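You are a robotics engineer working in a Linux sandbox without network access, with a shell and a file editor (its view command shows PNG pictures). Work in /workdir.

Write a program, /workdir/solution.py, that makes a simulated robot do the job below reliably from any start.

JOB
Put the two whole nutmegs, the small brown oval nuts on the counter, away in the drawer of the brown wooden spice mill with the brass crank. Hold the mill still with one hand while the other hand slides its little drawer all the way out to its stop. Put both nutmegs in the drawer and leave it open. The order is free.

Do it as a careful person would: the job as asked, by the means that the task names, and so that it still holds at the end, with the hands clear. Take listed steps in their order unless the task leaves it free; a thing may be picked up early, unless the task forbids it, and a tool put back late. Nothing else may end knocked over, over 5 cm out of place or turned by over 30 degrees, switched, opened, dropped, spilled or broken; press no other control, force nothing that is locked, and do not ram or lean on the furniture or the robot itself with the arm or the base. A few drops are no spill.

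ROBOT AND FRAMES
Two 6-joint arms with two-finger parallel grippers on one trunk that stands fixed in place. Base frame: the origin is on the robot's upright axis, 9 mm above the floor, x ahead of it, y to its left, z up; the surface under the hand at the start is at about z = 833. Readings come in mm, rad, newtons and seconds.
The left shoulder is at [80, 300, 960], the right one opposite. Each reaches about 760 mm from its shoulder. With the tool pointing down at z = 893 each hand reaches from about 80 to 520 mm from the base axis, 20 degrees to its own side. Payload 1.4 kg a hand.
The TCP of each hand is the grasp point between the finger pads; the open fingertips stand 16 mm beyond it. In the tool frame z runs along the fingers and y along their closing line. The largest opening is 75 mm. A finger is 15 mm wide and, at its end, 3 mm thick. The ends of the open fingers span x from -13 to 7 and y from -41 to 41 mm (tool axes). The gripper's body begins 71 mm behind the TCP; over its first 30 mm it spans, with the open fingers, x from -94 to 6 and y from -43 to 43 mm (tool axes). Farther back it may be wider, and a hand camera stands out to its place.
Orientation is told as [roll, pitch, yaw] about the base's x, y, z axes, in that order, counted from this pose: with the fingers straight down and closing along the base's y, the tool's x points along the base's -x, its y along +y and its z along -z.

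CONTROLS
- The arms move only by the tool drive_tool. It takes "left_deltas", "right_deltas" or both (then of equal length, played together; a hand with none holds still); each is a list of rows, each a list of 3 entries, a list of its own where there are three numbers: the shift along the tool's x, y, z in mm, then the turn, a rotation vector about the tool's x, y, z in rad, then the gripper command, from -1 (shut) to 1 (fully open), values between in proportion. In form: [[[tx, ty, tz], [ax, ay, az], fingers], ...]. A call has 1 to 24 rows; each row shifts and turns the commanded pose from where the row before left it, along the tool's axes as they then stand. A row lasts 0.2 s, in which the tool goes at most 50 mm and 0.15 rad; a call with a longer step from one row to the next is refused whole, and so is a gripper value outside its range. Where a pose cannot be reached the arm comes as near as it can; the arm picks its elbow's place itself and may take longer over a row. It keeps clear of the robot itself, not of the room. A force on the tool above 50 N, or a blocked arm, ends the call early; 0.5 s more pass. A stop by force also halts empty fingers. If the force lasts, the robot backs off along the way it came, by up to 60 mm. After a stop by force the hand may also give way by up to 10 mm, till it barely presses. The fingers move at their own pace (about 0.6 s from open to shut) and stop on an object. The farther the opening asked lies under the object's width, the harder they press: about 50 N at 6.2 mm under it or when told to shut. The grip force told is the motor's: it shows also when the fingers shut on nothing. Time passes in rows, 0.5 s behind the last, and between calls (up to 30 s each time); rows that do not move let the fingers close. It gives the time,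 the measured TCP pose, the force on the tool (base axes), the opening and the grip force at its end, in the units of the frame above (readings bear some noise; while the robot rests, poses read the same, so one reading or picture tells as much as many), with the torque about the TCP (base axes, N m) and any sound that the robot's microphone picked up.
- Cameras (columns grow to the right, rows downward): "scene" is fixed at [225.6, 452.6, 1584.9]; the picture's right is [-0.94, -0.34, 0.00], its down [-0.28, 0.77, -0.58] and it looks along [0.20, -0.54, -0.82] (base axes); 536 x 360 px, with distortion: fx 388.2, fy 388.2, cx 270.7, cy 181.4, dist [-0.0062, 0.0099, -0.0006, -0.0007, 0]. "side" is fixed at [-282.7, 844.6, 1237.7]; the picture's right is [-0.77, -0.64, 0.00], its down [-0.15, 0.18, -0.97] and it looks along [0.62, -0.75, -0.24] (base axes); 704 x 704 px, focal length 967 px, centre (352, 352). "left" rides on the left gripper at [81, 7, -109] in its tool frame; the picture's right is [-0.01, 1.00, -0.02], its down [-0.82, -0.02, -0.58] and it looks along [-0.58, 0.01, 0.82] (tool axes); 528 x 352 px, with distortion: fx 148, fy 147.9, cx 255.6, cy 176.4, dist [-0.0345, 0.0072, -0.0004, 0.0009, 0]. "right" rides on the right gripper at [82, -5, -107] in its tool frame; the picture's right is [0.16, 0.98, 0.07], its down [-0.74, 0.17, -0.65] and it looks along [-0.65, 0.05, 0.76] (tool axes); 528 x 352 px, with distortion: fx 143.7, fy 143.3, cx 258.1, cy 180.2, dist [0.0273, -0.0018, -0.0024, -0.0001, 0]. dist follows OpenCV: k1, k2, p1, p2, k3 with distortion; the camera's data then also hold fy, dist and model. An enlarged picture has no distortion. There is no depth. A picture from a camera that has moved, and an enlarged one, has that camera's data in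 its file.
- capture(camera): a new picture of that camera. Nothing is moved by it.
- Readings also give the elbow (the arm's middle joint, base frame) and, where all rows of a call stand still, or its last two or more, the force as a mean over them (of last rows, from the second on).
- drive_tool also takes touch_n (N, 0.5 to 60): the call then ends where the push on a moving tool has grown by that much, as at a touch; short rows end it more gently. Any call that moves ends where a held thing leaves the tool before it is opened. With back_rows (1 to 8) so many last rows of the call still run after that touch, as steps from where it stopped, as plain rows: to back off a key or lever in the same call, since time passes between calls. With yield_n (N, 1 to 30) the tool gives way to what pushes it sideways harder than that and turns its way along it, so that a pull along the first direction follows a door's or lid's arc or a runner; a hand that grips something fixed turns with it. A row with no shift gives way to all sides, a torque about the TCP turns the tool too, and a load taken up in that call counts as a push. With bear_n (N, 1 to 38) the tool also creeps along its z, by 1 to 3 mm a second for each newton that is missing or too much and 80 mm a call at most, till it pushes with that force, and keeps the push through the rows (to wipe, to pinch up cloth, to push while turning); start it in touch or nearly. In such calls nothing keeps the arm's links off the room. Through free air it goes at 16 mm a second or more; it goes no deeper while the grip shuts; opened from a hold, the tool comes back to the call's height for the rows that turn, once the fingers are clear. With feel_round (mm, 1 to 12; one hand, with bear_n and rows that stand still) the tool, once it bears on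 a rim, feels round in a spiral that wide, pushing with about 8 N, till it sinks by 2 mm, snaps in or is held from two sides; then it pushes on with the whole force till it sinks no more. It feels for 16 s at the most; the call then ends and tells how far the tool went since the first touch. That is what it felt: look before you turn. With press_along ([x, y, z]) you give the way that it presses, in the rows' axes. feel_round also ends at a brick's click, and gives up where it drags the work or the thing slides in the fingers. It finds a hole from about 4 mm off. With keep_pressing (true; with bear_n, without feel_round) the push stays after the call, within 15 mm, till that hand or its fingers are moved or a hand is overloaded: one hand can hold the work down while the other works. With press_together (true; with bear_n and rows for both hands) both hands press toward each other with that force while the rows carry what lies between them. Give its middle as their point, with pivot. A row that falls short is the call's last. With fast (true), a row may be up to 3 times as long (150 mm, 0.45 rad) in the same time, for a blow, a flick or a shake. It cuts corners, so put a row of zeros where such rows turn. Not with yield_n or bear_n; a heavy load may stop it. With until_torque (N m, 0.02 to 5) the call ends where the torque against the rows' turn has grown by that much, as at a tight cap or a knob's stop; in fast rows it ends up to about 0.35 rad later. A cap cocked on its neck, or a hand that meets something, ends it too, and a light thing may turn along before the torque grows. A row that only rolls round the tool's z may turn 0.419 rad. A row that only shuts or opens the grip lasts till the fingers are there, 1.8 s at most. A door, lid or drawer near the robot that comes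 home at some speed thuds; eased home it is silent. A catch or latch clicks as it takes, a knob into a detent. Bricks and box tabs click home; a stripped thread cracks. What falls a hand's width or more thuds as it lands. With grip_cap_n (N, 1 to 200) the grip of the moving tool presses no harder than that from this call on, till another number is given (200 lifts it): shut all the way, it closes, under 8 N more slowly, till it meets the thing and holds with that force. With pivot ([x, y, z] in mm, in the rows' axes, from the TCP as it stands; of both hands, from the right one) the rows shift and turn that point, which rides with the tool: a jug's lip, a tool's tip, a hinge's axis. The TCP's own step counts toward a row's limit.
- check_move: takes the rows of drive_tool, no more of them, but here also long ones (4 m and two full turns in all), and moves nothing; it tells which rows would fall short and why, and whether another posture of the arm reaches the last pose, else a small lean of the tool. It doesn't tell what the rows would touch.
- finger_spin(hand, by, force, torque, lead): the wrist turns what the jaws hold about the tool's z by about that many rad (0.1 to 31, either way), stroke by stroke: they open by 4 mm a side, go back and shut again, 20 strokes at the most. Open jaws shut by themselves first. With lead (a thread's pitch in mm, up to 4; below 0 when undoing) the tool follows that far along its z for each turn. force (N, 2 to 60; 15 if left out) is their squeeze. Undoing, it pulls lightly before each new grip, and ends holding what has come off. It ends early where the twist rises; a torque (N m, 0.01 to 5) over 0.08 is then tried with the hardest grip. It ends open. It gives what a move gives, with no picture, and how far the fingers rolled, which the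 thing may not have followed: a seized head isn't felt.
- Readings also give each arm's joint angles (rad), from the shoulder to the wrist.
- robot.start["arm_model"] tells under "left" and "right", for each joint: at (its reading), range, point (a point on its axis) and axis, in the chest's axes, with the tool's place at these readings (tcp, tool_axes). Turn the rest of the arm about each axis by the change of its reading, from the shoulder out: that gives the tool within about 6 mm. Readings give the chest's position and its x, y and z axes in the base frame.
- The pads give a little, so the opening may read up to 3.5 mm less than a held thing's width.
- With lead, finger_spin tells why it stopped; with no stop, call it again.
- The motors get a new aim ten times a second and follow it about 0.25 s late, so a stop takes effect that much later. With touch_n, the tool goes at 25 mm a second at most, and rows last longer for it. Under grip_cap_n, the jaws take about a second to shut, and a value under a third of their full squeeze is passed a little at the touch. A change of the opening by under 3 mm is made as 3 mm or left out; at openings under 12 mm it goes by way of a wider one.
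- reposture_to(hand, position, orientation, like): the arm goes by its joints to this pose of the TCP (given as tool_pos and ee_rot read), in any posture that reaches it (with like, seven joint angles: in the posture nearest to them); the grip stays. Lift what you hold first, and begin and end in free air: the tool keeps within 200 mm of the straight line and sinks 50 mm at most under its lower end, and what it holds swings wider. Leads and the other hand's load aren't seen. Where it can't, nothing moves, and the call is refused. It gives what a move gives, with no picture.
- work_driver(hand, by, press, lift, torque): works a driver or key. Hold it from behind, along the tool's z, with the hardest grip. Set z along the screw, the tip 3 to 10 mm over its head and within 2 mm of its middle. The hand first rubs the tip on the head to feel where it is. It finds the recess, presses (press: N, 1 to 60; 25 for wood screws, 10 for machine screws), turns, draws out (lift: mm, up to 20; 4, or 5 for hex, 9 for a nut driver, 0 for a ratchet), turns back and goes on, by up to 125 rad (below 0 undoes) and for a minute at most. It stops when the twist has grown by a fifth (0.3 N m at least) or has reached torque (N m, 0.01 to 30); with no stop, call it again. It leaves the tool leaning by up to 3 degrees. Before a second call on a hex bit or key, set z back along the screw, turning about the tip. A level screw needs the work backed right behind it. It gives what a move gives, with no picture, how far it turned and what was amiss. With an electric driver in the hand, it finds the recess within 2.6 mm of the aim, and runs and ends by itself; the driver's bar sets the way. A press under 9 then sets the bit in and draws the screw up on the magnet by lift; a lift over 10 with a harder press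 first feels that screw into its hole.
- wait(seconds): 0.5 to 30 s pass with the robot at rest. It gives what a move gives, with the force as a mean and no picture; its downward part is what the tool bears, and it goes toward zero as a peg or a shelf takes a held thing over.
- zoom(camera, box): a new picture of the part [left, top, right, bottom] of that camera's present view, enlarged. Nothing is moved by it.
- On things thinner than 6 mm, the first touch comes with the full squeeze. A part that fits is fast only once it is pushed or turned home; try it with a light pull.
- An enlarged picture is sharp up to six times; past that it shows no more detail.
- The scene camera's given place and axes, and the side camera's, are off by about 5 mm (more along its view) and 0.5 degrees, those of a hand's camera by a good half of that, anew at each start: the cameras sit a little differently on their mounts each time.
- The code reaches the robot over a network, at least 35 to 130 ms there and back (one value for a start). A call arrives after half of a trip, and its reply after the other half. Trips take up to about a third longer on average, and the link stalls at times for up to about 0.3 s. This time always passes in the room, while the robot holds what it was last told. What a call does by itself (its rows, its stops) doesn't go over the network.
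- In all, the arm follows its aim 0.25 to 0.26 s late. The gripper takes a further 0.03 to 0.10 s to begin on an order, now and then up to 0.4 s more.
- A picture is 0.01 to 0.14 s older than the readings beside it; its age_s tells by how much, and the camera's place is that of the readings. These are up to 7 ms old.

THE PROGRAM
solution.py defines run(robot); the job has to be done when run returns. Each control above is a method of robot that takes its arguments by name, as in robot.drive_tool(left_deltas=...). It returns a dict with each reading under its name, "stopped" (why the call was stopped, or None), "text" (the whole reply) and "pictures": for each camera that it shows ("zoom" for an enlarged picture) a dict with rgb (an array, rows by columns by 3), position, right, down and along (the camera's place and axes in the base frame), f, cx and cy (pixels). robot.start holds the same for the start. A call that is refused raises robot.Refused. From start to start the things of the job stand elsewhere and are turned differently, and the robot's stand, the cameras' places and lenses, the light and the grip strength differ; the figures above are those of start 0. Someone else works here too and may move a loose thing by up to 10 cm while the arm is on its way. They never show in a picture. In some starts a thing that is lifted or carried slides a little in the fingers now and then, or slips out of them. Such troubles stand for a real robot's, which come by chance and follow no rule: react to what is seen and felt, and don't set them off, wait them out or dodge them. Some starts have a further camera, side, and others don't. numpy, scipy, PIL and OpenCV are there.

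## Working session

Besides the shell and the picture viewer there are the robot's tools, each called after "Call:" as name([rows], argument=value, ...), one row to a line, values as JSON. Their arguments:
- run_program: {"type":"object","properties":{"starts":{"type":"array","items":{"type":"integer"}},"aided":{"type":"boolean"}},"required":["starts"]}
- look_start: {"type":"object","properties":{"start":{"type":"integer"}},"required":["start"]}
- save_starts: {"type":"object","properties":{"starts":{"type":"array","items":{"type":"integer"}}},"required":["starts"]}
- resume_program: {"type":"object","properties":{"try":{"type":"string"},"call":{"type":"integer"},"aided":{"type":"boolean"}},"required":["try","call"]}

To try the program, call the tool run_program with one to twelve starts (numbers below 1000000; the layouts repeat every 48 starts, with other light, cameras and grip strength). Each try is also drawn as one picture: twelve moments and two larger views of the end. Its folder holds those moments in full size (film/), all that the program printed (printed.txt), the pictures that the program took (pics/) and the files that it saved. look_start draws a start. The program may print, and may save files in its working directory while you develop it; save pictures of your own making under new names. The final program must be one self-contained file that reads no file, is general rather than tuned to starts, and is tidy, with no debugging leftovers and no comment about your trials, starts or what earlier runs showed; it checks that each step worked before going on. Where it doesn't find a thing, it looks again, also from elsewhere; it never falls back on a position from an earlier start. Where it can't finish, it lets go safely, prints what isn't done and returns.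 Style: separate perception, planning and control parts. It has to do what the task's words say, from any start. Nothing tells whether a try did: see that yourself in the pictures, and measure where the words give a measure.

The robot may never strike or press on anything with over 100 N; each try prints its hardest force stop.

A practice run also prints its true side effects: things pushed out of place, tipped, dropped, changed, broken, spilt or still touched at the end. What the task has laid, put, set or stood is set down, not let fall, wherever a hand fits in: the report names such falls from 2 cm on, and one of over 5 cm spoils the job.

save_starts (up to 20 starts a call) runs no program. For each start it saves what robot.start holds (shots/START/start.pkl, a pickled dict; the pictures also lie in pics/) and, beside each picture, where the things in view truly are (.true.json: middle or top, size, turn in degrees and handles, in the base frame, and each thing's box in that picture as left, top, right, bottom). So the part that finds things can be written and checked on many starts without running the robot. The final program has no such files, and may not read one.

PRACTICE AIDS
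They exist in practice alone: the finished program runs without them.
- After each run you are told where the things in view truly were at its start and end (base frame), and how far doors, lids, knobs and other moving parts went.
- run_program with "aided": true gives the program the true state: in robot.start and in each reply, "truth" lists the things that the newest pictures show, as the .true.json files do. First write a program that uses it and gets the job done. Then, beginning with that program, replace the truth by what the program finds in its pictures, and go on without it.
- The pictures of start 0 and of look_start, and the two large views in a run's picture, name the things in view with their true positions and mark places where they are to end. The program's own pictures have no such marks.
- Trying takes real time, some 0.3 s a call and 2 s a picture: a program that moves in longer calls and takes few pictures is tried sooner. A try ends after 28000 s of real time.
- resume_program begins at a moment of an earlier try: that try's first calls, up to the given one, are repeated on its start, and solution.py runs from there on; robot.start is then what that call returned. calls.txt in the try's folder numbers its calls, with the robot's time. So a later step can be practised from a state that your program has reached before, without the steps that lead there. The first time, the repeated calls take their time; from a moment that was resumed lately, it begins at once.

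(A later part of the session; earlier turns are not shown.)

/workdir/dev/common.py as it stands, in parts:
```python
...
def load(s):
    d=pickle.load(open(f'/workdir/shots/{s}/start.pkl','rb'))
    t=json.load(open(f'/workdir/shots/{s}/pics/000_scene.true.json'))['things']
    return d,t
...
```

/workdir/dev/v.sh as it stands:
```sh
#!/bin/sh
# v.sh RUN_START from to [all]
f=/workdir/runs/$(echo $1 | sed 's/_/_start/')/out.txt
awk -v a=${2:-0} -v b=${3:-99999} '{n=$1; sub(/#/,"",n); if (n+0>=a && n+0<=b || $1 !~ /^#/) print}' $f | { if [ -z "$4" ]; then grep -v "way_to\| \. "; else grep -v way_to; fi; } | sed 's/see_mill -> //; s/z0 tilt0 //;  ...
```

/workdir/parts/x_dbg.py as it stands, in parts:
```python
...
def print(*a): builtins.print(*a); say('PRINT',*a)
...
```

Call:
run_program(starts=[372,373,374,375,376,377,378,379,380,381,382,383], aided=true)

```text
start 372: the program ran to its end; ended at 216 s after 176 calls; force stops 0; side effects: none; picture: runs/026_start372/film.png
truly, at the start (base frame, mm): spice mill middle [477.0, -60.0, 935.0], turned -163.0 degrees; spice mill drawer middle [472.0, -41.0, 889.0], slid to 0.0 (shut 0.0, open 66.0); nutmeg middle [647.0, 32.0, 872.0], turned 121.0 degrees; spice mill drawer top [475.0, -55.0, 880.0], turned -163.0 degrees; nutmeg middle [620.0, -40.0, 872.0], turned -3.0 degrees; tomato puree carton middle [469.0, -343.0, 925.0], turned -38.0 degrees; lid middle [469.0, -343.0, 986.0], turned -38.0 degrees; bottle of tonic water middle [583.0, 225.0, 973.0], turned 13.0 degrees; bag of nuts middle [582.0, 483.0, 958.0], turned -45.0 degrees; wide drawer cabinet top drawer middle [629.0, 260.0, 715.0], slid to 0.0 (shut 0.0, open 489.0); spice mill crank middle [432.0, -73.0, 1030.0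], turned to 0.0 degrees (shut 0.0, open 360.0); open-bay cabinet drawer middle [595.0, -348.0, 715.0], slid to 0.0 (shut 0.0, open 489.0); strawberry middle [570.0, -552.0, 880.0], turned -163.0 degrees; strawberry middle [552.0, -596.0, 880.0], turned 67.0 degrees; berry dish middle [600.0, -578.0, 874.0], turned -3.0 degrees; strawberry middle [619.0, -555.0, 881.0], turned -27.0 degrees
truly, at the end (base frame, mm): spice mill middle [477.0, -60.0, 935.0], turned -163.0 degrees; spice mill drawer middle [452.0, 22.0, 889.0], slid to 65.7 (shut 0.0, open 66.0); nutmeg middle [454.0, 24.0, 890.0], turned 61.0 degrees; spice mill drawer top [456.0, 8.0, 880.0], turned -163.0 degrees; nutmeg middle [473.0, 41.0, 889.0], turned -46.0 degrees; lid middle [469.0, -343.0, 986.0], turned -38.0 degrees; tomato puree carton middle [469.0, -343.0, 925.0], turned -38.0 degrees; spice mill crank middle [432.0, -73.0, 1030.0], turned to -0.0 degrees (shut 0.0, open 360.0); bottle of tonic water middle [583.0, 225.0, 973.0], turned 13.0 degrees; bag of nuts middle [582.0, 483.0, 958.0], turned -45.0 degrees; strawberry middle [570.0, -552.0, 880.0], turned -163.0 degrees
truly, parts that move: spice mill drawer slides from 0 (shut) to 66 (open) mm: 0 at the start, 0 to 65.9 on the way, 65.7 at the end; wide drawer cabinet top drawer slides from 0 (shut) to 489 (open) mm: 0 at the start, 0 to 0 on the way, 0 at the end; spice mill crank turns from 0 (shut) to 360 (open) degrees: 0 at the start, 0 to 0 on the way, -0 at the end; open-bay cabinet drawer slides from 0 (shut) to 489 (open) mm: 0 at the start, 0 to 0 on the way, 0 at the end; rice cooker cook button slides from 0 (shut) to 1 (open) mm: -0 at the start, -0 to -0 on the way, -0 at the end

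start 373: the program ran to its end; ended at 467 s after 338 calls; force stops 0; side effects: none; picture: runs/026_start373/film.png
truly, at the start (base frame, mm): spice mill middle [245.0, -686.0, 1050.0], turned -61.0 degrees; spice mill drawer middle [226.0, -697.0, 998.0], slid to 0.0 (shut 0.0, open 74.0); nutmeg middle [475.0, -587.0, 980.0], turned 149.0 degrees; nutmeg middle [562.0, -472.0, 980.0], turned 13.0 degrees; spice mill crank middle [270.0, -732.0, 1157.0], turned to 0.0 degrees (shut 0.0, open 360.0); olive oil bottle middle [633.0, 290.0, 1111.0], turned -129.0 degrees; bottle of iced tea middle [410.0, -414.0, 1093.0], turned 9.0 degrees; open-bay cabinet drawer middle [263.0, -847.0, 804.0], slid to 0.0 (shut 0.0, open 548.0)
truly, at the end (base frame, mm): spice mill middle [246.0, -685.0, 1050.0], turned -60.0 degrees; spice mill drawer middle [163.0, -732.0, 998.0], slid to 73.7 (shut 0.0, open 74.0); nutmeg middle [176.0, -735.0, 999.0], turned -162.0 degrees; spice mill drawer top [176.0, -725.0, 988.0], turned -60.0 degrees; nutmeg middle [146.0, -727.0, 998.0], turned 162.0 degrees; bottle of iced tea middle [410.0, -414.0, 1093.0], turned 9.0 degrees; olive oil bottle middle [633.0, 290.0, 1111.0], turned -129.0 degrees
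truly, parts that move: spice mill drawer slides from 0 (shut) to 74 (open) mm: 0 at the start, 0 to 73.8 on the way, 73.7 at the end; spice mill crank turns from 0 (shut) to 360 (open) degrees: 0 at the start, -0.3 to 0 on the way, -0.3 at the end; open-bay cabinet drawer slides from 0 (shut) to 548 (open) mm: 0 at the start, 0 to 0 on the way, 0 at the end; rice cooker cook button slides from 0 (shut) to 2 (open) mm: -0 at the start, -0 to -0 on the way, -0 at the end; blender speed dial turns from 0 (shut) to 120 (open) degrees: 0 at the start, 0 to 0 on the way, 0 at the end; wide drawer cabinet top drawer slides from 0 (shut) to 548 (open) mm: 0 at the start, 0 to 0 on the way, 0 at the end

start 374: the program ran to its end; ended at 362 s after 283 calls; force stops 0; side effects: none; picture: runs/026_start374/film.png
truly, at the start (base frame, mm): spice mill middle [543.0, -388.0, 1027.0], turned 100.0 degrees; spice mill drawer middle [565.0, -384.0, 976.0], slid to 0.0 (shut 0.0, open 73.0); nutmeg middle [592.0, -125.0, 957.0], turned 155.0 degrees; nutmeg middle [616.0, -232.0, 957.0], turned -135.0 degrees; strawberry middle [284.0, -782.0, 966.0], turned 159.0 degrees; spice mill crank middle [534.0, -337.0, 1133.0], turned to 0.0 degrees (shut 0.0, open 360.0); strawberry middle [239.0, -809.0, 966.0], turned 29.0 degrees; open-bay cabinet drawer middle [445.0, -619.0, 782.0], slid to 0.0 (shut 0.0, open 544.0); berry dish middle [293.0, -825.0, 960.0], turned -41.0 degrees; strawberry middle [325.0, -818.0, 968.0], turned -65.0 degrees; strawberry middle [272.0, -843.0, 968.0], turned 77.0 degrees; strawberry middle [312.0, -871.0, 964.0], turned 42.0 degrees
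truly, at the end (base frame, mm): spice mill middle [546.0, -386.0, 1027.0], turned 100.0 degrees; spice mill drawer middle [640.0, -370.0, 976.0], slid to 73.3 (shut 0.0, open 73.0); nutmeg middle [651.0, -393.0, 975.0], turned -145.0 degrees; spice mill drawer top [625.0, -372.0, 966.0], turned 100.0 degrees; nutmeg middle [626.0, -344.0, 977.0], turned 145.0 degrees; spice mill crank middle [537.0, -334.0, 1133.0], turned to 0.1 degrees (shut 0.0, open 360.0); open-bay cabinet drawer middle [445.0, -619.0, 782.0], slid to 0.0 (shut 0.0, open 544.0)
truly, parts that move: spice mill drawer slides from 0 (shut) to 73 (open) mm: 0 at the start, 0 to 73.3 on the way, 73.3 at the end; spice mill crank turns from 0 (shut) to 360 (open) degrees: 0 at the start, 0 to 0.1 on the way, 0.1 at the end; open-bay cabinet drawer slides from 0 (shut) to 544 (open) mm: 0 at the start, 0 to 0 on the way, 0 at the end; rice cooker cook button slides from 0 (shut) to 2 (open) mm: -0 at the start, -0 to -0 on the way, -0 at the end; blender speed dial turns from 0 (shut) to 120 (open) degrees: 0 at the start, 0 to 0 on the way, 0 at the end; blender jug beater turns from 0 (shut) to 360 (open) degrees: 0 at the start, 0 to 0 on the way, 0 at the end; blender drive turns from 0 (shut) to 180 (open) degrees: -0 at the start, -0 to -0 on the way, -0 at the end; wide drawer cabinet top drawer slides from 0 (shut) to 544 (open) mm: 0 at the start, 0 to 0 on the way, 0 at the end

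start 375: the program ran to its end; ended at 542 s after 409 calls; force stops 0; side effects: none; picture: runs/026_start375/film.png
truly, at the start (base frame, mm): spice mill middle [653.0, -109.0, 1065.0], turned -106.0 degrees; spice mill drawer middle [631.0, -102.0, 1012.0], slid to 0.0 (shut 0.0, open 75.0); nutmeg middle [816.0, 228.0, 993.0], turned -62.0 degrees; spice mill drawer top [646.0, -107.0, 1002.0], turned -106.0 degrees; nutmeg middle [688.0, 188.0, 993.0], turned 168.0 degrees; box of bandages middle [684.0, 399.0, 1034.0], turned 150.0 degrees; spice mill crank middle [638.0, -160.0, 1173.0], turned to -0.0 degrees (shut 0.0, open 360.0); can of almonds middle [772.0, -294.0, 1036.0], turned -57.0 degrees
truly, at the end (base frame, mm): spice mill middle [657.0, -111.0, 1065.0], turned -100.0 degrees; spice mill drawer middle [561.0, -93.0, 1012.0], slid to 75.0 (shut 0.0, open 75.0); nutmeg middle [550.0, -76.0, 1014.0], turned -116.0 degrees; nutmeg middle [572.0, -90.0, 1012.0], turned 140.0 degrees
truly, parts that move: spice mill drawer slides from 0 (shut) to 75 (open) mm: 0 at the start, 0 to 75 on the way, 75 at the end; spice mill crank turns from 0 (shut) to 360 (open) degrees: -0 at the start, -0 to 0.6 on the way, 0.6 at the end; open-bay cabinet drawer slides from 0 (shut) to 557 (open) mm: 0 at the start, 0 to 0 on the way, 0 at the end; wide drawer cabinet top drawer slides from 0 (shut) to 557 (open) mm: 0 at the start, 0 to 0 on the way, 0 at the end; rice cooker cook button slides from 0 (shut) to 2 (open) mm: -0 at the start, -0 to -0 on the way, -0 at the end
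Setback: the nutmeg is not between the fingers.
Setback: stopped in row 7 (left hand): the held thing left the tool; the commanded pose is now the measured one.
Setback: the nutmeg is not between the fingers.

start 376: the program ran to its end; ended at 374 s after 310 calls; force stops 0; side effects: none; picture: runs/026_start376/film.png
truly, at the start (base frame, mm): spice mill middle [371.0, 733.0, 1061.0], turned -57.0 degrees; spice mill drawer middle [353.0, 721.0, 1008.0], slid to 0.0 (shut 0.0, open 75.0); nutmeg middle [63.0, 808.0, 989.0], turned -126.0 degrees; nutmeg middle [74.0, 655.0, 989.0], turned -29.0 degrees
truly, at the end (base frame, mm): spice mill middle [360.0, 707.0, 1061.0], turned -51.0 degrees; spice mill drawer middle [284.0, 646.0, 1008.0], slid to 75.1 (shut 0.0, open 75.0); nutmeg middle [264.0, 648.0, 1009.0], turned -166.0 degrees; spice mill drawer top [296.0, 655.0, 998.0], turned -51.0 degrees; nutmeg middle [293.0, 651.0, 1009.0], turned -68.0 degrees; spice mill crank middle [397.0, 668.0, 1169.0], turned to 5.2 degrees (shut 0.0, open 360.0)
truly, parts that move: spice mill drawer slides from 0 (shut) to 75 (open) mm: 0 at the start, 0 to 75.1 on the way, 75.1 at the end; spice mill crank turns from 0 (shut) to 360 (open) degrees: 0 at the start, 0 to 5.2 on the way, 5.2 at the end; open-bay cabinet drawer slides from 0 (shut) to 558 (open) mm: 0 at the start, 0 to 0 on the way, 0 at the end; blender speed dial turns from 0 (shut) to 120 (open) degrees: 0 at the start, 0 to 0 on the way, 0 at the end; rice cooker cook button slides from 0 (shut) to 2 (open) mm: -0 at the start, -0 to -0 on the way, -0 at the end; wide drawer cabinet top drawer slides from 0 (shut) to 558 (open) mm: 0 at the start, 0 to 0 on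 the way, 0 at the end
Setback: stopped in row 5 (left hand): the held thing left the tool; the commanded pose is now the measured one.
Setback: the mill was held up on its way.

start 377: the program ran to its end; ended at 346 s after 271 calls; force stops 0; side effects: none; picture: runs/026_start377/film.png
truly, at the start (base frame, mm): spice mill middle [520.0, 473.0, 1046.0], turned 38.0 degrees; spice mill drawer middle [534.0, 456.0, 994.0], slid to 0.0 (shut 0.0, open 74.0); nutmeg middle [279.0, 619.0, 975.0], turned 102.0 degrees; nutmeg middle [306.0, 658.0, 975.0], turned -121.0 degrees; baking powder tin middle [114.0, 712.0, 1031.0], turned 46.0 degrees; lid middle [114.0, 712.0, 1092.0], turned 46.0 degrees; spice mill crank middle [561.0, 506.0, 1153.0], turned to 0.0 degrees (shut 0.0, open 360.0)
truly, at the end (base frame, mm): spice mill middle [520.0, 477.0, 1046.0], turned 39.0 degrees; spice mill drawer middle [580.0, 402.0, 994.0], slid to 74.2 (shut 0.0, open 74.0); nutmeg middle [576.0, 418.0, 994.0], turned 139.0 degrees; spice mill drawer top [570.0, 414.0, 984.0], turned 39.0 degrees; nutmeg middle [551.0, 401.0, 994.0], turned -139.0 degrees; baking powder tin middle [114.0, 712.0, 1031.0], turned 46.0 degrees; spice mill crank middle [561.0, 509.0, 1153.0], turned to -0.1 degrees (shut 0.0, open 360.0); lid middle [114.0, 712.0, 1092.0], turned 46.0 degrees
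truly, parts that move: spice mill drawer slides from 0 (shut) to 74 (open) mm: 0 at the start, 0 to 74.2 on the way, 74.2 at the end; spice mill crank turns from 0 (shut) to 360 (open) degrees: 0 at the start, -0.1 to 0 on the way, -0.1 at the end; rice cooker cook button slides from 0 (shut) to 2 (open) mm: -0 at the start, -0 to -0 on the way, -0 at the end; open-bay cabinet drawer slides from 0 (shut) to 552 (open) mm: 0 at the start, 0 to 0 on the way, 0 at the end; blender speed dial turns from 0 (shut) to 120 (open) degrees: 0 at the start, 0 to 0 on the way, 0 at the end; wide drawer cabinet top drawer slides from 0 (shut) to 552 (open) mm: 0 at the start, 0 to 0 on the way, 0 at the end

start 378: the program ran to its end; ended at 216 s after 166 calls; force stops 0; side effects: none; picture: runs/026_start378/film.png
truly, at the start (base frame, mm): spice mill middle [433.0, -160.0, 936.0], turned -134.0 degrees; spice mill drawer middle [419.0, -146.0, 889.0], slid to 0.0 (shut 0.0, open 67.0); nutmeg middle [536.0, 70.0, 872.0], turned -159.0 degrees; nutmeg middle [454.0, 16.0, 872.0], turned -19.0 degrees; box of green tea middle [486.0, 281.0, 918.0], turned 75.0 degrees; spice mill crank middle [400.0, -194.0, 1032.0], turned to 0.0 degrees (shut 0.0, open 360.0); bag of nuts middle [531.0, 507.0, 959.0], turned -43.0 degrees; open-bay cabinet drawer middle [581.0, -331.0, 713.0], slid to 0.0 (shut 0.0, open 495.0); wide drawer cabinet top drawer middle [588.0, 285.0, 713.0], slid to 0.0 (shut 0.0, open 495.0); strawberry middle [565.0, -538.0, 881.0], turned -161.0 degrees; strawberry middle [549.0, -583.0, 881.0], turned 69.0 degrees; berry dish middle [596.0, -563.0, 875.0], turned -1.0 degrees; strawberry middle [614.0, -539.0, 882.0], turned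 -25.0 degrees; olive oil bottle middle [211.0, 683.0, 991.0], turned -91.0 degrees; strawberry middle [592.0, -588.0, 882.0], turned 117.0 degrees; salt bottle middle [350.0, 702.0, 958.0], turned -111.0 degrees
truly, at the end (base frame, mm): spice mill middle [433.0, -160.0, 936.0], turned -134.0 degrees; spice mill drawer middle [372.0, -100.0, 889.0], slid to 66.6 (shut 0.0, open 67.0); nutmeg middle [375.0, -85.0, 890.0], turned -152.0 degrees; spice mill drawer top [381.0, -109.0, 880.0], turned -134.0 degrees; nutmeg middle [381.0, -109.0, 890.0], turned -72.0 degrees; spice mill crank middle [400.0, -194.0, 1032.0], turned to -0.0 degrees (shut 0.0, open 360.0); box of green tea middle [486.0, 281.0, 918.0], turned 75.0 degrees; olive oil bottle middle [211.0, 683.0, 991.0], turned -91.0 degrees; bag of nuts middle [531.0, 507.0, 959.0], turned -43.0 degrees; salt bottle middle [350.0, 702.0, 958.0], turned -111.0 degrees; strawberry middle [565.0, -538.0, 881.0], turned -161.0 degrees; strawberry middle [549.0, -583.0, 881.0], turned 69.0 degrees; cooking spoon middle [305.0, 779.0, 1024.0], turned -156.0 degrees
truly, parts that move: spice mill drawer slides from 0 (shut) to 67 (open) mm: 0 at the start, 0 to 66.6 on the way, 66.6 at the end; spice mill crank turns from 0 (shut) to 360 (open) degrees: 0 at the start, 0 to 0 on the way, -0 at the end; open-bay cabinet drawer slides from 0 (shut) to 495 (open) mm: 0 at the start, 0 to 0 on the way, 0 at the end; wide drawer cabinet top drawer slides from 0 (shut) to 495 (open) mm: 0 at the start, 0 to 0 on the way, 0 at the end; blender speed dial turns from 0 (shut) to 120 (open) degrees: 0 at the start, 0 to 0 on the way, 0 at the end; rice cooker cook button slides from 0 (shut) to 1 (open) mm: -0 at the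 start, -0 to -0 on the way, -0 at the end

start 379: the program ran to its end; ended at 384 s after 306 calls; force stops 0; side effects: none; picture: runs/026_start379/film.png
truly, at the start (base frame, mm): spice mill middle [458.0, 638.0, 1031.0], turned -72.0 degrees; spice mill drawer middle [438.0, 631.0, 980.0], slid to 0.0 (shut 0.0, open 73.0); nutmeg middle [58.0, 832.0, 962.0], turned 56.0 degrees; nutmeg middle [81.0, 665.0, 962.0], turned -148.0 degrees; spice mill crank middle [475.0, 589.0, 1137.0], turned to 0.0 degrees (shut 0.0, open 360.0); teaspoon middle [37.0, 777.0, 756.0], turned -6.0 degrees; teaspoon middle [-13.0, 783.0, 756.0], turned -8.0 degrees; wide drawer cabinet top drawer middle [-118.0, 774.0, 787.0], slid to 0.0 (shut 0.0, open 543.0)
truly, at the end (base frame, mm): spice mill middle [461.0, 639.0, 1031.0], turned -72.0 degrees; spice mill drawer middle [371.0, 609.0, 980.0], slid to 73.0 (shut 0.0, open 73.0); spice mill drawer top [386.0, 614.0, 970.0], turned -72.0 degrees; nutmeg middle [382.0, 621.0, 980.0], turned 169.0 degrees; spice mill crank middle [478.0, 590.0, 1137.0], turned to 0.4 degrees (shut 0.0, open 360.0)
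truly, parts that move: spice mill drawer slides from 0 (shut) to 73 (open) mm: 0 at the start, 0 to 73 on the way, 73 at the end; spice mill crank turns from 0 (shut) to 360 (open) degrees: 0 at the start, 0 to 0.5 on the way, 0.4 at the end; wide drawer cabinet top drawer slides from 0 (shut) to 543 (open) mm: 0 at the start, 0 to 0 on the way, 0 at the end; rice cooker cook button slides from 0 (shut) to 2 (open) mm: -0 at the start, -0 to -0 on the way, -0 at the end; blender speed dial turns from 0 (shut) to 120 (open) degrees: 0 at the start, 0 to 0 on the way, 0 at the end; open-bay cabinet drawer slides from 0 (shut) to 543 (open) mm: 0 at the start, 0 to 0 on the way, 0 at the end; blender jug beater turns from 0 (shut) to 360 (open) degrees: 0 at the start, 0 to 0 on the way, 0 at the end

start 380: the program ran to its end; ended at 350 s after 257 calls; force stops 0; side effects: none; picture: runs/026_start380/film.png
truly, at the start (base frame, mm): spice mill middle [618.0, -141.0, 1022.0], turned -59.0 degrees; spice mill drawer middle [600.0, -152.0, 971.0], slid to 0.0 (shut 0.0, open 73.0); nutmeg middle [553.0, 212.0, 952.0], turned -89.0 degrees; spice mill drawer top [612.0, -144.0, 961.0], turned -59.0 degrees; nutmeg middle [585.0, 238.0, 952.0], turned -98.0 degrees; bag of nuts middle [519.0, 695.0, 1047.0], turned -36.0 degrees; olive oil bottle middle [150.0, 844.0, 1082.0], turned -84.0 degrees; open-bay cabinet drawer middle [682.0, -205.0, 779.0], slid to 0.0 (shut 0.0, open 539.0); spice mill crank middle [645.0, -185.0, 1126.0], turned to 0.0 degrees (shut 0.0, open 360.0); salt bottle middle [298.0, 883.0, 1045.0], turned -104.0 degrees; strawberry middle [691.0, -431.0, 961.0], turned -154.0 degrees
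truly, at the end (base frame, mm): spice mill middle [616.0, -143.0, 1022.0], turned -61.0 degrees; spice mill drawer middle [534.0, -188.0, 971.0], slid to 72.5 (shut 0.0, open 73.0); nutmeg middle [528.0, -178.0, 970.0], turned -129.0 degrees; spice mill drawer top [547.0, -181.0, 961.0], turned -61.0 degrees; nutmeg middle [532.0, -205.0, 971.0], turned -147.0 degrees
truly, parts that move: spice mill drawer slides from 0 (shut) to 73 (open) mm: 0 at the start, 0 to 72.5 on the way, 72.5 at the end; open-bay cabinet drawer slides from 0 (shut) to 539 (open) mm: 0 at the start, 0 to 0 on the way, 0 at the end; spice mill crank turns from 0 (shut) to 360 (open) degrees: 0 at the start, -0.4 to 0 on the way, -0.4 at the end; blender speed dial turns from 0 (shut) to 120 (open) degrees: 0 at the start, 0 to 0 on the way, 0 at the end; blender jug beater turns from 0 (shut) to 360 (open) degrees: 0 at the start, 0 to 0 on the way, 0 at the end; wide drawer cabinet top drawer slides from 0 (shut) to 539 (open) mm: 0 at the start, 0 to 0 on the way, 0 at the end

start 381: the program ran to its end; ended at 267 s after 206 calls; force stops 0; side effects: none; picture: runs/026_start381/film.png
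truly, at the start (base frame, mm): spice mill middle [618.0, -177.0, 1046.0], turned -127.0 degrees; spice mill drawer middle [600.0, -164.0, 995.0], slid to 0.0 (shut 0.0, open 73.0); nutmeg middle [708.0, 194.0, 976.0], turned 131.0 degrees; nutmeg middle [654.0, 13.0, 976.0], turned 21.0 degrees; wide drawer cabinet top drawer middle [676.0, 348.0, 801.0], slid to 0.0 (shut 0.0, open 544.0); spice mill crank middle [587.0, -219.0, 1151.0], turned to 0.0 degrees (shut 0.0, open 360.0); bottle of hot sauce middle [705.0, -375.0, 1044.0], turned 44.0 degrees
truly, at the end (base frame, mm): spice mill middle [619.0, -181.0, 1046.0], turned -124.0 degrees; spice mill drawer middle [540.0, -128.0, 995.0], slid to 73.2 (shut 0.0, open 73.0); nutmeg middle [528.0, -154.0, 995.0], turned 143.0 degrees; spice mill drawer top [553.0, -137.0, 984.0], turned -124.0 degrees; nutmeg middle [557.0, -121.0, 995.0], turned -5.0 degrees; spice mill crank middle [590.0, -224.0, 1151.0], turned to 0.0 degrees (shut 0.0, open 360.0); olive oil bottle middle [209.0, 730.0, 1107.0], turned -83.0 degrees; bag of nuts middle [582.0, 583.0, 1071.0], turned -35.0 degrees
truly, parts that move: spice mill drawer slides from 0 (shut) to 73 (open) mm: 0 at the start, 0 to 73.2 on the way, 73.2 at the end; wide drawer cabinet top drawer slides from 0 (shut) to 544 (open) mm: 0 at the start, 0 to 0 on the way, 0 at the end; spice mill crank turns from 0 (shut) to 360 (open) degrees: 0 at the start, 0 to 0 on the way, 0 at the end; rice cooker cook button slides from 0 (shut) to 2 (open) mm: -0 at the start, -0 to -0 on the way, -0 at the end; open-bay cabinet drawer slides from 0 (shut) to 544 (open) mm: 0 at the start, 0 to 0 on the way, 0 at the end; blender speed dial turns from 0 (shut) to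 120 (open) degrees: 0 at the start, 0 to 0 on the way, 0 at the end

start 382: the program ran to its end; ended at 226 s after 181 calls; force stops 0; side effects: none; picture: runs/026_start382/film.png
truly, at the start (base frame, mm): spice mill middle [585.0, -161.0, 951.0], turned -52.0 degrees; spice mill drawer middle [569.0, -173.0, 904.0], slid to 0.0 (shut 0.0, open 67.0); nutmeg middle [598.0, 13.0, 887.0], turned -65.0 degrees; spice mill drawer top [580.0, -164.0, 895.0], turned -52.0 degrees; nutmeg middle [510.0, 39.0, 887.0], turned 174.0 degrees; wide drawer cabinet top drawer middle [602.0, 355.0, 728.0], slid to 0.0 (shut 0.0, open 495.0); strawberry middle [616.0, -469.0, 895.0], turned -158.0 degrees; open-bay cabinet drawer middle [623.0, -261.0, 728.0], slid to 0.0 (shut 0.0, open 495.0); bag of nuts middle [534.0, 575.0, 974.0], turned -40.0 degrees; spice mill crank middle [614.0, -198.0, 1047.0], turned to 0.0 degrees (shut 0.0, open 360.0); strawberry middle [602.0, -515.0, 895.0], turned 72.0 degrees; can of lentil soup middle [683.0, -345.0, 930.0], turned 48.0 degrees; berry dish middle [648.0, -492.0, 890.0], turned 2.0 degrees; strawberry middle [645.0, -517.0, 897.0], turned 120.0 degrees; strawberry middle [666.0, -468.0, 897.0], turned -22.0 degrees; jar of sauerkraut middle [694.0, 188.0, 940.0], turned -97.0 degrees
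truly, at the end (base frame, mm): spice mill middle [589.0, -160.0, 951.0], turned -46.0 degrees; spice mill drawer middle [527.0, -220.0, 904.0], slid to 66.7 (shut 0.0, open 67.0); nutmeg middle [505.0, -214.0, 904.0], turned -104.0 degrees; spice mill drawer top [537.0, -211.0, 895.0], turned -46.0 degrees; nutmeg middle [537.0, -213.0, 904.0], turned -153.0 degrees; olive oil bottle middle [206.0, 736.0, 1006.0], turned -88.0 degrees; bag of nuts middle [534.0, 575.0, 974.0], turned -40.0 degrees; spice mill crank middle [623.0, -193.0, 1047.0], turned to 0.8 degrees (shut 0.0, open 360.0); strawberry middle [616.0, -469.0, 895.0], turned -158.0 degrees; strawberry middle [602.0, -515.0, 895.0], turned 72.0 degrees
truly, parts that move: spice mill drawer slides from 0 (shut) to 67 (open) mm: 0 at the start, 0 to 66.7 on the way, 66.7 at the end; wide drawer cabinet top drawer slides from 0 (shut) to 495 (open) mm: 0 at the start, 0 to 0 on the way, 0 at the end; open-bay cabinet drawer slides from 0 (shut) to 495 (open) mm: 0 at the start, 0 to 0 on the way, 0 at the end; spice mill crank turns from 0 (shut) to 360 (open) degrees: 0 at the start, 0 to 0.8 on the way, 0.8 at the end; rice cooker cook button slides from 0 (shut) to 1 (open) mm: -0 at the start, -0 to -0 on the way, -0 at the end; blender speed dial turns from 0 (shut) to 120 (open) degrees: 0 at the start, 0 to 0 on the way, 0 at the end

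start 383: the program ran to its end; ended at 820 s after 631 calls; force stops 0; side effects: none; picture: runs/026_start383/film.png
truly, at the start (base frame, mm): spice mill middle [535.0, -521.0, 1029.0], turned 64.0 degrees; spice mill drawer middle [555.0, -531.0, 978.0], slid to 0.0 (shut 0.0, open 73.0); nutmeg middle [602.0, -365.0, 959.0], turned -50.0 degrees; spice mill drawer top [541.0, -524.0, 968.0], turned 64.0 degrees; nutmeg middle [542.0, -261.0, 959.0], turned -69.0 degrees; bottle of iced tea middle [317.0, -609.0, 1072.0], turned -84.0 degrees; spice mill crank middle [557.0, -475.0, 1135.0], turned to 0.0 degrees (shut 0.0, open 360.0); open-bay cabinet drawer middle [416.0, -720.0, 784.0], slid to 0.0 (shut 0.0, open 544.0)
truly, at the end (base frame, mm): spice mill middle [565.0, -533.0, 1029.0], turned 71.0 degrees; spice mill drawer middle [586.0, -540.0, 978.0], slid to 0.4 (shut 0.0, open 73.0); nutmeg middle [602.0, -365.0, 959.0], turned -50.0 degrees; nutmeg middle [422.0, -540.0, 959.0], turned -111.0 degrees; bottle of iced tea middle [317.0, -609.0, 1072.0], turned -84.0 degrees; spice mill crank middle [592.0, -489.0, 1135.0], turned to -11.6 degrees (shut 0.0, open 360.0); jar of sesame middle [601.0, -145.0, 1001.0], turned 5.0 degrees
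truly, parts that move: spice mill drawer slides from 0 (shut) to 73 (open) mm: 0 at the start, 0 to 0.6 on the way, 0.4 at the end; spice mill crank turns from 0 (shut) to 360 (open) degrees: 0 at the start, -11.6 to 0.5 on the way, -11.6 at the end; open-bay cabinet drawer slides from 0 (shut) to 544 (open) mm: 0 at the start, 0 to 0 on the way, 0 at the end; rice cooker cook button slides from 0 (shut) to 2 (open) mm: -0 at the start, -0 to -0 on the way, -0 at the end; blender speed dial turns from 0 (shut) to 120 (open) degrees: 0 at the start, 0 to 0 on the way, 0 at the end; wide drawer cabinet top drawer slides from 0 (shut) to 544 (open) mm: 0 at the start, 0 to 0 on the way, 0 at the end; blender jug beater turns from 0 (shut) to 360 (open) degrees: 0 at the start, 0 to 0 on the way, 0 at the end
Setback: stopped in row 8 (right hand): the held thing left the tool; the commanded pose is now the measured one.
Setback: stopped in row 7 (right hand): the held thing left the tool; the commanded pose is now the measured one.
Setback: the left hand does not see what it reaches for.
Setback: the left hand does not see what it reaches for.
Setback: the left hand does not see what it reaches for.
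Setback: the left hand does not see what it reaches for.
Setback: the left hand does not see what it reaches for.
Setback: stopped in row 6 (right hand): the held thing left the tool; the commanded pose is now the measured one.
Setback: stopped in row 6 (right hand): the held thing left the tool; the commanded pose is now the measured one.
Not done: the drawer is not out to its stop.
Not done: only 0 of the nutmegs went in.
Not done: the result was not checked.
```

```bash
cd /workdir
for s in 375 376 379 383; do python dev/ev.py 026_$s | cut -c1-900 | sed 's/; the commanded pose is now the measured one//g'; done
```

```text
026_375 L39: survey11 take37(mill@48 4mm +5°) pull50(drawer 75) rel100 pick105 set121(fall 24) ROLL137 survey152 ROLL164 survey180 ROLL191 survey207 pick218 BACK233 survey243 ROLL255 survey272 pick284 BACK302 survey314 pick326 BACK343 survey353 pick364 set382(fall 16) | #232 Setback: the nutmeg is not between the fingers. #301 Setback: stopped in row 7 (left hand): the held thing left the tool. #342 Setback: the nutmeg is not between the fingers. #409 END t 536.2 cpu 76
026_376 L40: survey10 take38 LIFT51(crank 5, drawer 1) BACK64 rel70 survey78 take93 LIFT106 pull130(mill@140 4mm +0°, drawer 73) LIFT181 BACK201 LIFT208 down225 rel238 pick243 set257(fall 14) pick272 set287(fall 14) | #63 Setback: stopped in row 5 (left hand): the held thing left the tool. #200 Setback: the mill was held up on its way. #310 END t 371.0 cpu 58
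026_379 L43: survey11 take41(mill@48 3mm +2°) LIFT50 down67 rel76 take81(mill@90 1mm +2°) LIFT92 pull113(drawer 73, mill@126 3mm +0°) LIFT159 down176 rel186 pick191 set207(fall 9) pick223 set240(fall 1) take255(mill@264 2mm +2°) LIFT266 down284 rel293 | #306 END t 382.2 cpu 60
026_383 L47: survey11 take37(mill@46 3mm +2°) LIFT48 BACK59 rel66 survey75 take87 LIFT98(crank -6) BACK111 rel118 survey127 take139(mill@146 2mm -2°) LIFT148 down166 rel174 pick179 set194(fall 1) take208(mill@216 2mm +2°) pull218 BACK221 pull231 BACK233 rel239 survey248 take272 LIFT281 down297 pull306 BACK309 pull319 BACK321 rel327 survey336 take352(mill@360 1mm -2°) pull362 BACK365 LIFT375 down392 rel400 take405 LIFT415 down432 rel441 take446 LIFT456 down472 rel480 take485 LIFT497(crank -3) BACK510 rel517 survey525 take541 LIFT553 BACK555 rel562 survey571 take587 LIFT601 down617 rel627 | #58 Setback: stopped in row 8 (right hand): the held thing left the tool. #110 Setback: stopped in row 7 (right hand): the held thing left the tool. #220 Setback: the left hand does not see what it reaches for. #232 
```

View /workdir/runs/026_start383/film.png

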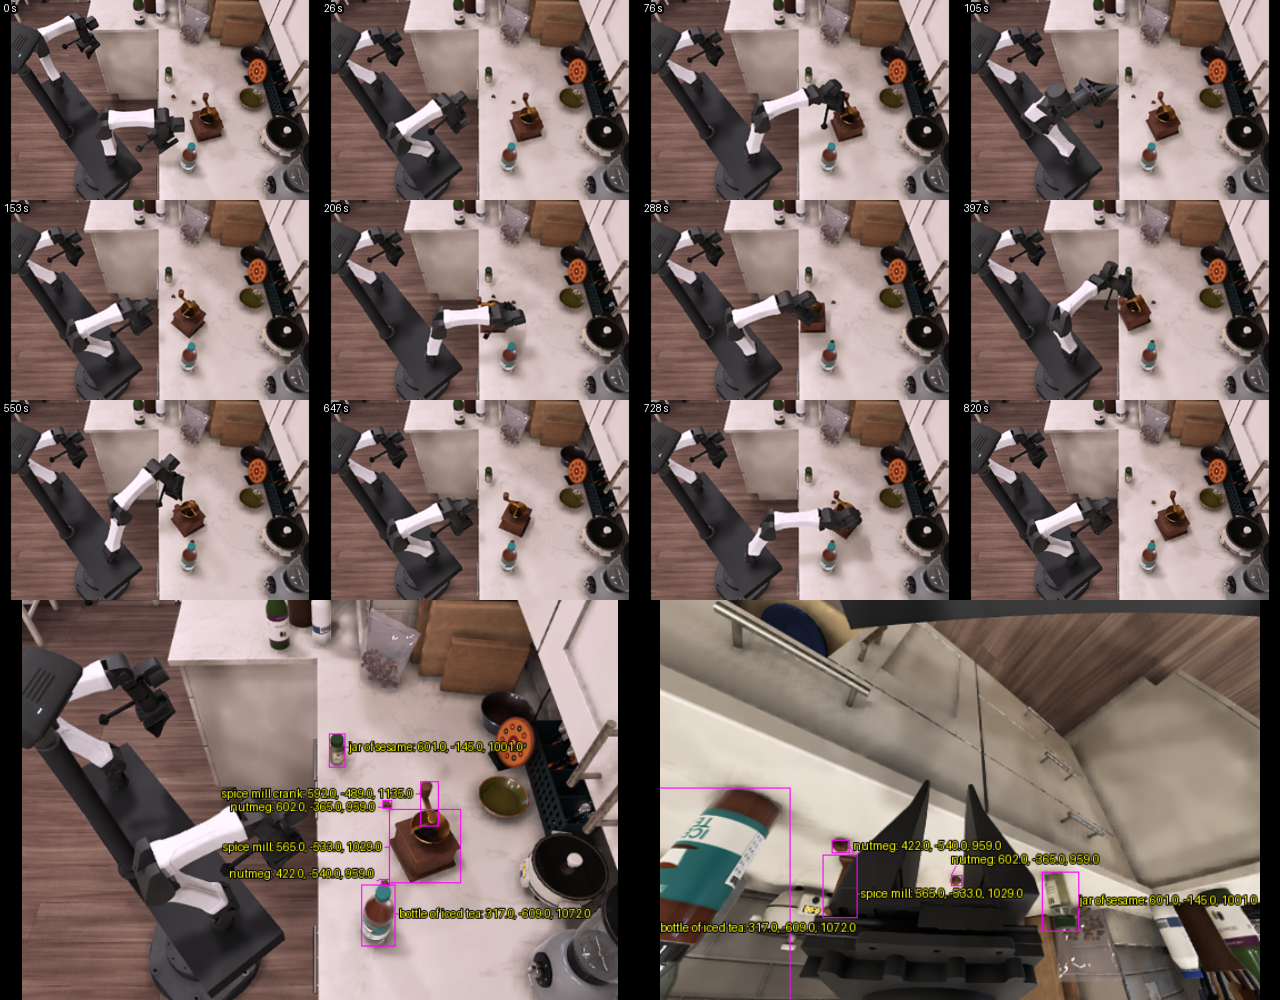

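```bash
cd /workdir && dev/v.sh 026_383 205 234 | cut -c1-170 | grep -v "scene \|side "; dev/v.sh 026_383 30 560 | cut -c1-150 | grep "approach\|opening\|parking\|PRINT" | cut -c1-100; python - <<'EOF'
import pickle
L=pickle.load(open('/workdir/runs/026_start379/log.pkl','rb'))
last=None
for k,(n,kw,R) in enumerate(L):
    T=R.get('truth',[]); T=T['things'] if isinstance(T,dict) else T
    N=[o['centre'] for o in T if o['name']=='nutmeg']
    if k>238 and len(N)==2 and N!=last: print(k,N,[o['centre'] for o in T if o['name']=='spice mill drawer'][:1]); last=N
EOF
```

```text
 #205 2.3 mm 0.2 
 #205 answer_pull -> 0.0 
#207 open_drawer 
 #207 opening -> r m-1.0 n1 d0 t0 
 #207 clearing -> None 
 #207 take_mill 
 #207 approach right merit -1.0 z[0.5 -0.1 -0.9] y[0.9 0.1 0.5]
 #209 right 165/0.95 [-0.6 2.2 1.1] crank -6/360 
 #210 1.6 mm 0.3 
 #211 right 161/0.95 [-0.6 2.1 1.1] crank -6/360 
 #213 1.5 mm 0.2 
 #214 right 162/0.95 [-0.6 2.1 1.1] crank -6/360 
 #215 0.7 mm 0.2 
 #217 right 153/0.98 @429,-375,142 [-1 1.6 1.2] crank -6/360 
 #217 pull_drawer ['left']
 #218 approach left merit -1.0 z[0.7 -0.6 -0.3] y[-0.2 0.2 -1]
 #220 left NO 23/0.37 40/0.51 
#220 PRINT Setback: the left hand does not see what it reaches for.
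#220 recover 
 #224 left NO 28/0.43 39/0.49 
 #225 right 154/0.97 [-1.1 1 1.2] crank -6/360 
 #230 right 154/0.97 [-1 1 1.2] crank -6/360 
 #230 left 237/0.97 [-1 0.9 1.2] crank -6/360 
 #230 see_drawer -> 0.6 
#230 open_drawer 
 #230 opening -> r m0.0 n1 d0 t0 
 #230 take_mill 
 #230 pull_drawer ['left']
 #230 approach left merit -1.7 z[0.7 -0.6 -0.3] y[-0.2 0.2 -1]
 #232 left NO 25/0.38 31/0.41 
#232 PRINT Setback: the left hand does not see what it reaches for.
#232 recover 
 #36 opening -> r m-1.1 n2 d120 t45 TURN 
 #36 approach right merit -1.1 z[0.7 -0.2 -0.7] y[-0.2 0.9 -0.5]
#58 PRINT Setback: stopped in row 8 (right hand): the held thing left the tool; the commanded pose i
 #86 opening -> r m-2.8 n2 d317 t59 AIR 
 #86 approach right merit -2.8 z[0.7 -0.3 -0.7] y[0.7 0.5 0.5]
#110 PRINT Setback: stopped in row 7 (right hand): the held thing left the tool; the commanded pose 
 #138 opening -> r m-2.4 n2 d84 t45 TURN 
 #138 approach right merit -2.4 z[0.8 -0.1 -0.6] y[0.5 0.8 0.5]
 #178 opening -> r m-1.0 n1 d0 t0 
 #179 approach right merit -0.2 z[0.5 -0.1 -0.8] y[0.2 1 0]
 #193 approach right merit -0.2 z[0.2 -0.4 -0.9] y[0.8 0.6 -0.1]
 #207 opening -> r m-1.0 n1 d0 t0 
 #207 approach right merit -1.0 z[0.5 -0.1 -0.9] y[0.9 0.1 0.5]
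 #218 approach left merit -1.0 z[0.7 -0.6 -0.3] y[-0.2 0.2 -1]
#220 PRINT Setback: the left hand does not see what it reaches for.
 #230 opening -> r m0.0 n1 d0 t0 
 #230 approach left merit -1.7 z[0.7 -0.6 -0.3] y[-0.2 0.2 -1]
#232 PRINT Setback: the left hand does not see what it reaches for.
 #271 opening -> r m-0.9 n2 d30 t45 
 #271 approach right merit -0.9 z[0.5 -0.8 -0.4] y[0.6 0.6 -0.5]
 #306 approach left merit -0.8 z[0.6 -0.7 -0.3] y[0.4 0 0.9]
#308 PRINT Setback: the left hand does not see what it reaches for.
 #318 opening -> r m0.0 n1 d0 t0 
 #318 approach left merit -1.6 z[0.6 -0.7 -0.3] y[0.4 0 0.9]
#320 PRINT Setback: the left hand does not see what it reaches for.
 #351 opening -> r m-0.5 n1 d0 t0 
 #351 approach right merit -0.5 z[0.5 -0.2 -0.8] y[-0.5 0.8 -0.5]
 #362 approach left merit -0.4 z[0.4 -0.9 -0.3] y[0.5 -0 0.8]
#364 PRINT Setback: the left hand does not see what it reaches for.
 #374 parking -> r m-0.5 n2 d67 t-14 
 #404 parking -> r m-1.1 n2 d0 t-29 
 #404 approach right merit -1.1 z[0.8 -0.4 -0.4] y[0.2 0.9 -0.5]
 #445 parking -> r m-1.4 n2 d42 t-29 
 #445 approach right merit -1.4 z[0.5 -0.1 -0.9] y[0.9 0.2 0.5]
 #484 parking -> r m-1.7 n2 d78 t-42 
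 #484 approach right merit -1.7 z[0.8 0.1 -0.6] y[0.2 0.9 0.5]
#509 PRINT Setback: stopped in row 6 (right hand): the held thing left the tool; the commanded pose 
 #540 parking -> r m-1.6 n2 d37 t-29 
 #540 approach right merit -1.6 z[0.8 0 -0.6] y[0.3 0.8 0.5]
#554 PRINT Setback: stopped in row 6 (right hand): the held thing left the tool; the commanded pose Traceback (most recent call last):
  File "<stdin>", line 7, in <module>
KeyError: 'centre'
```

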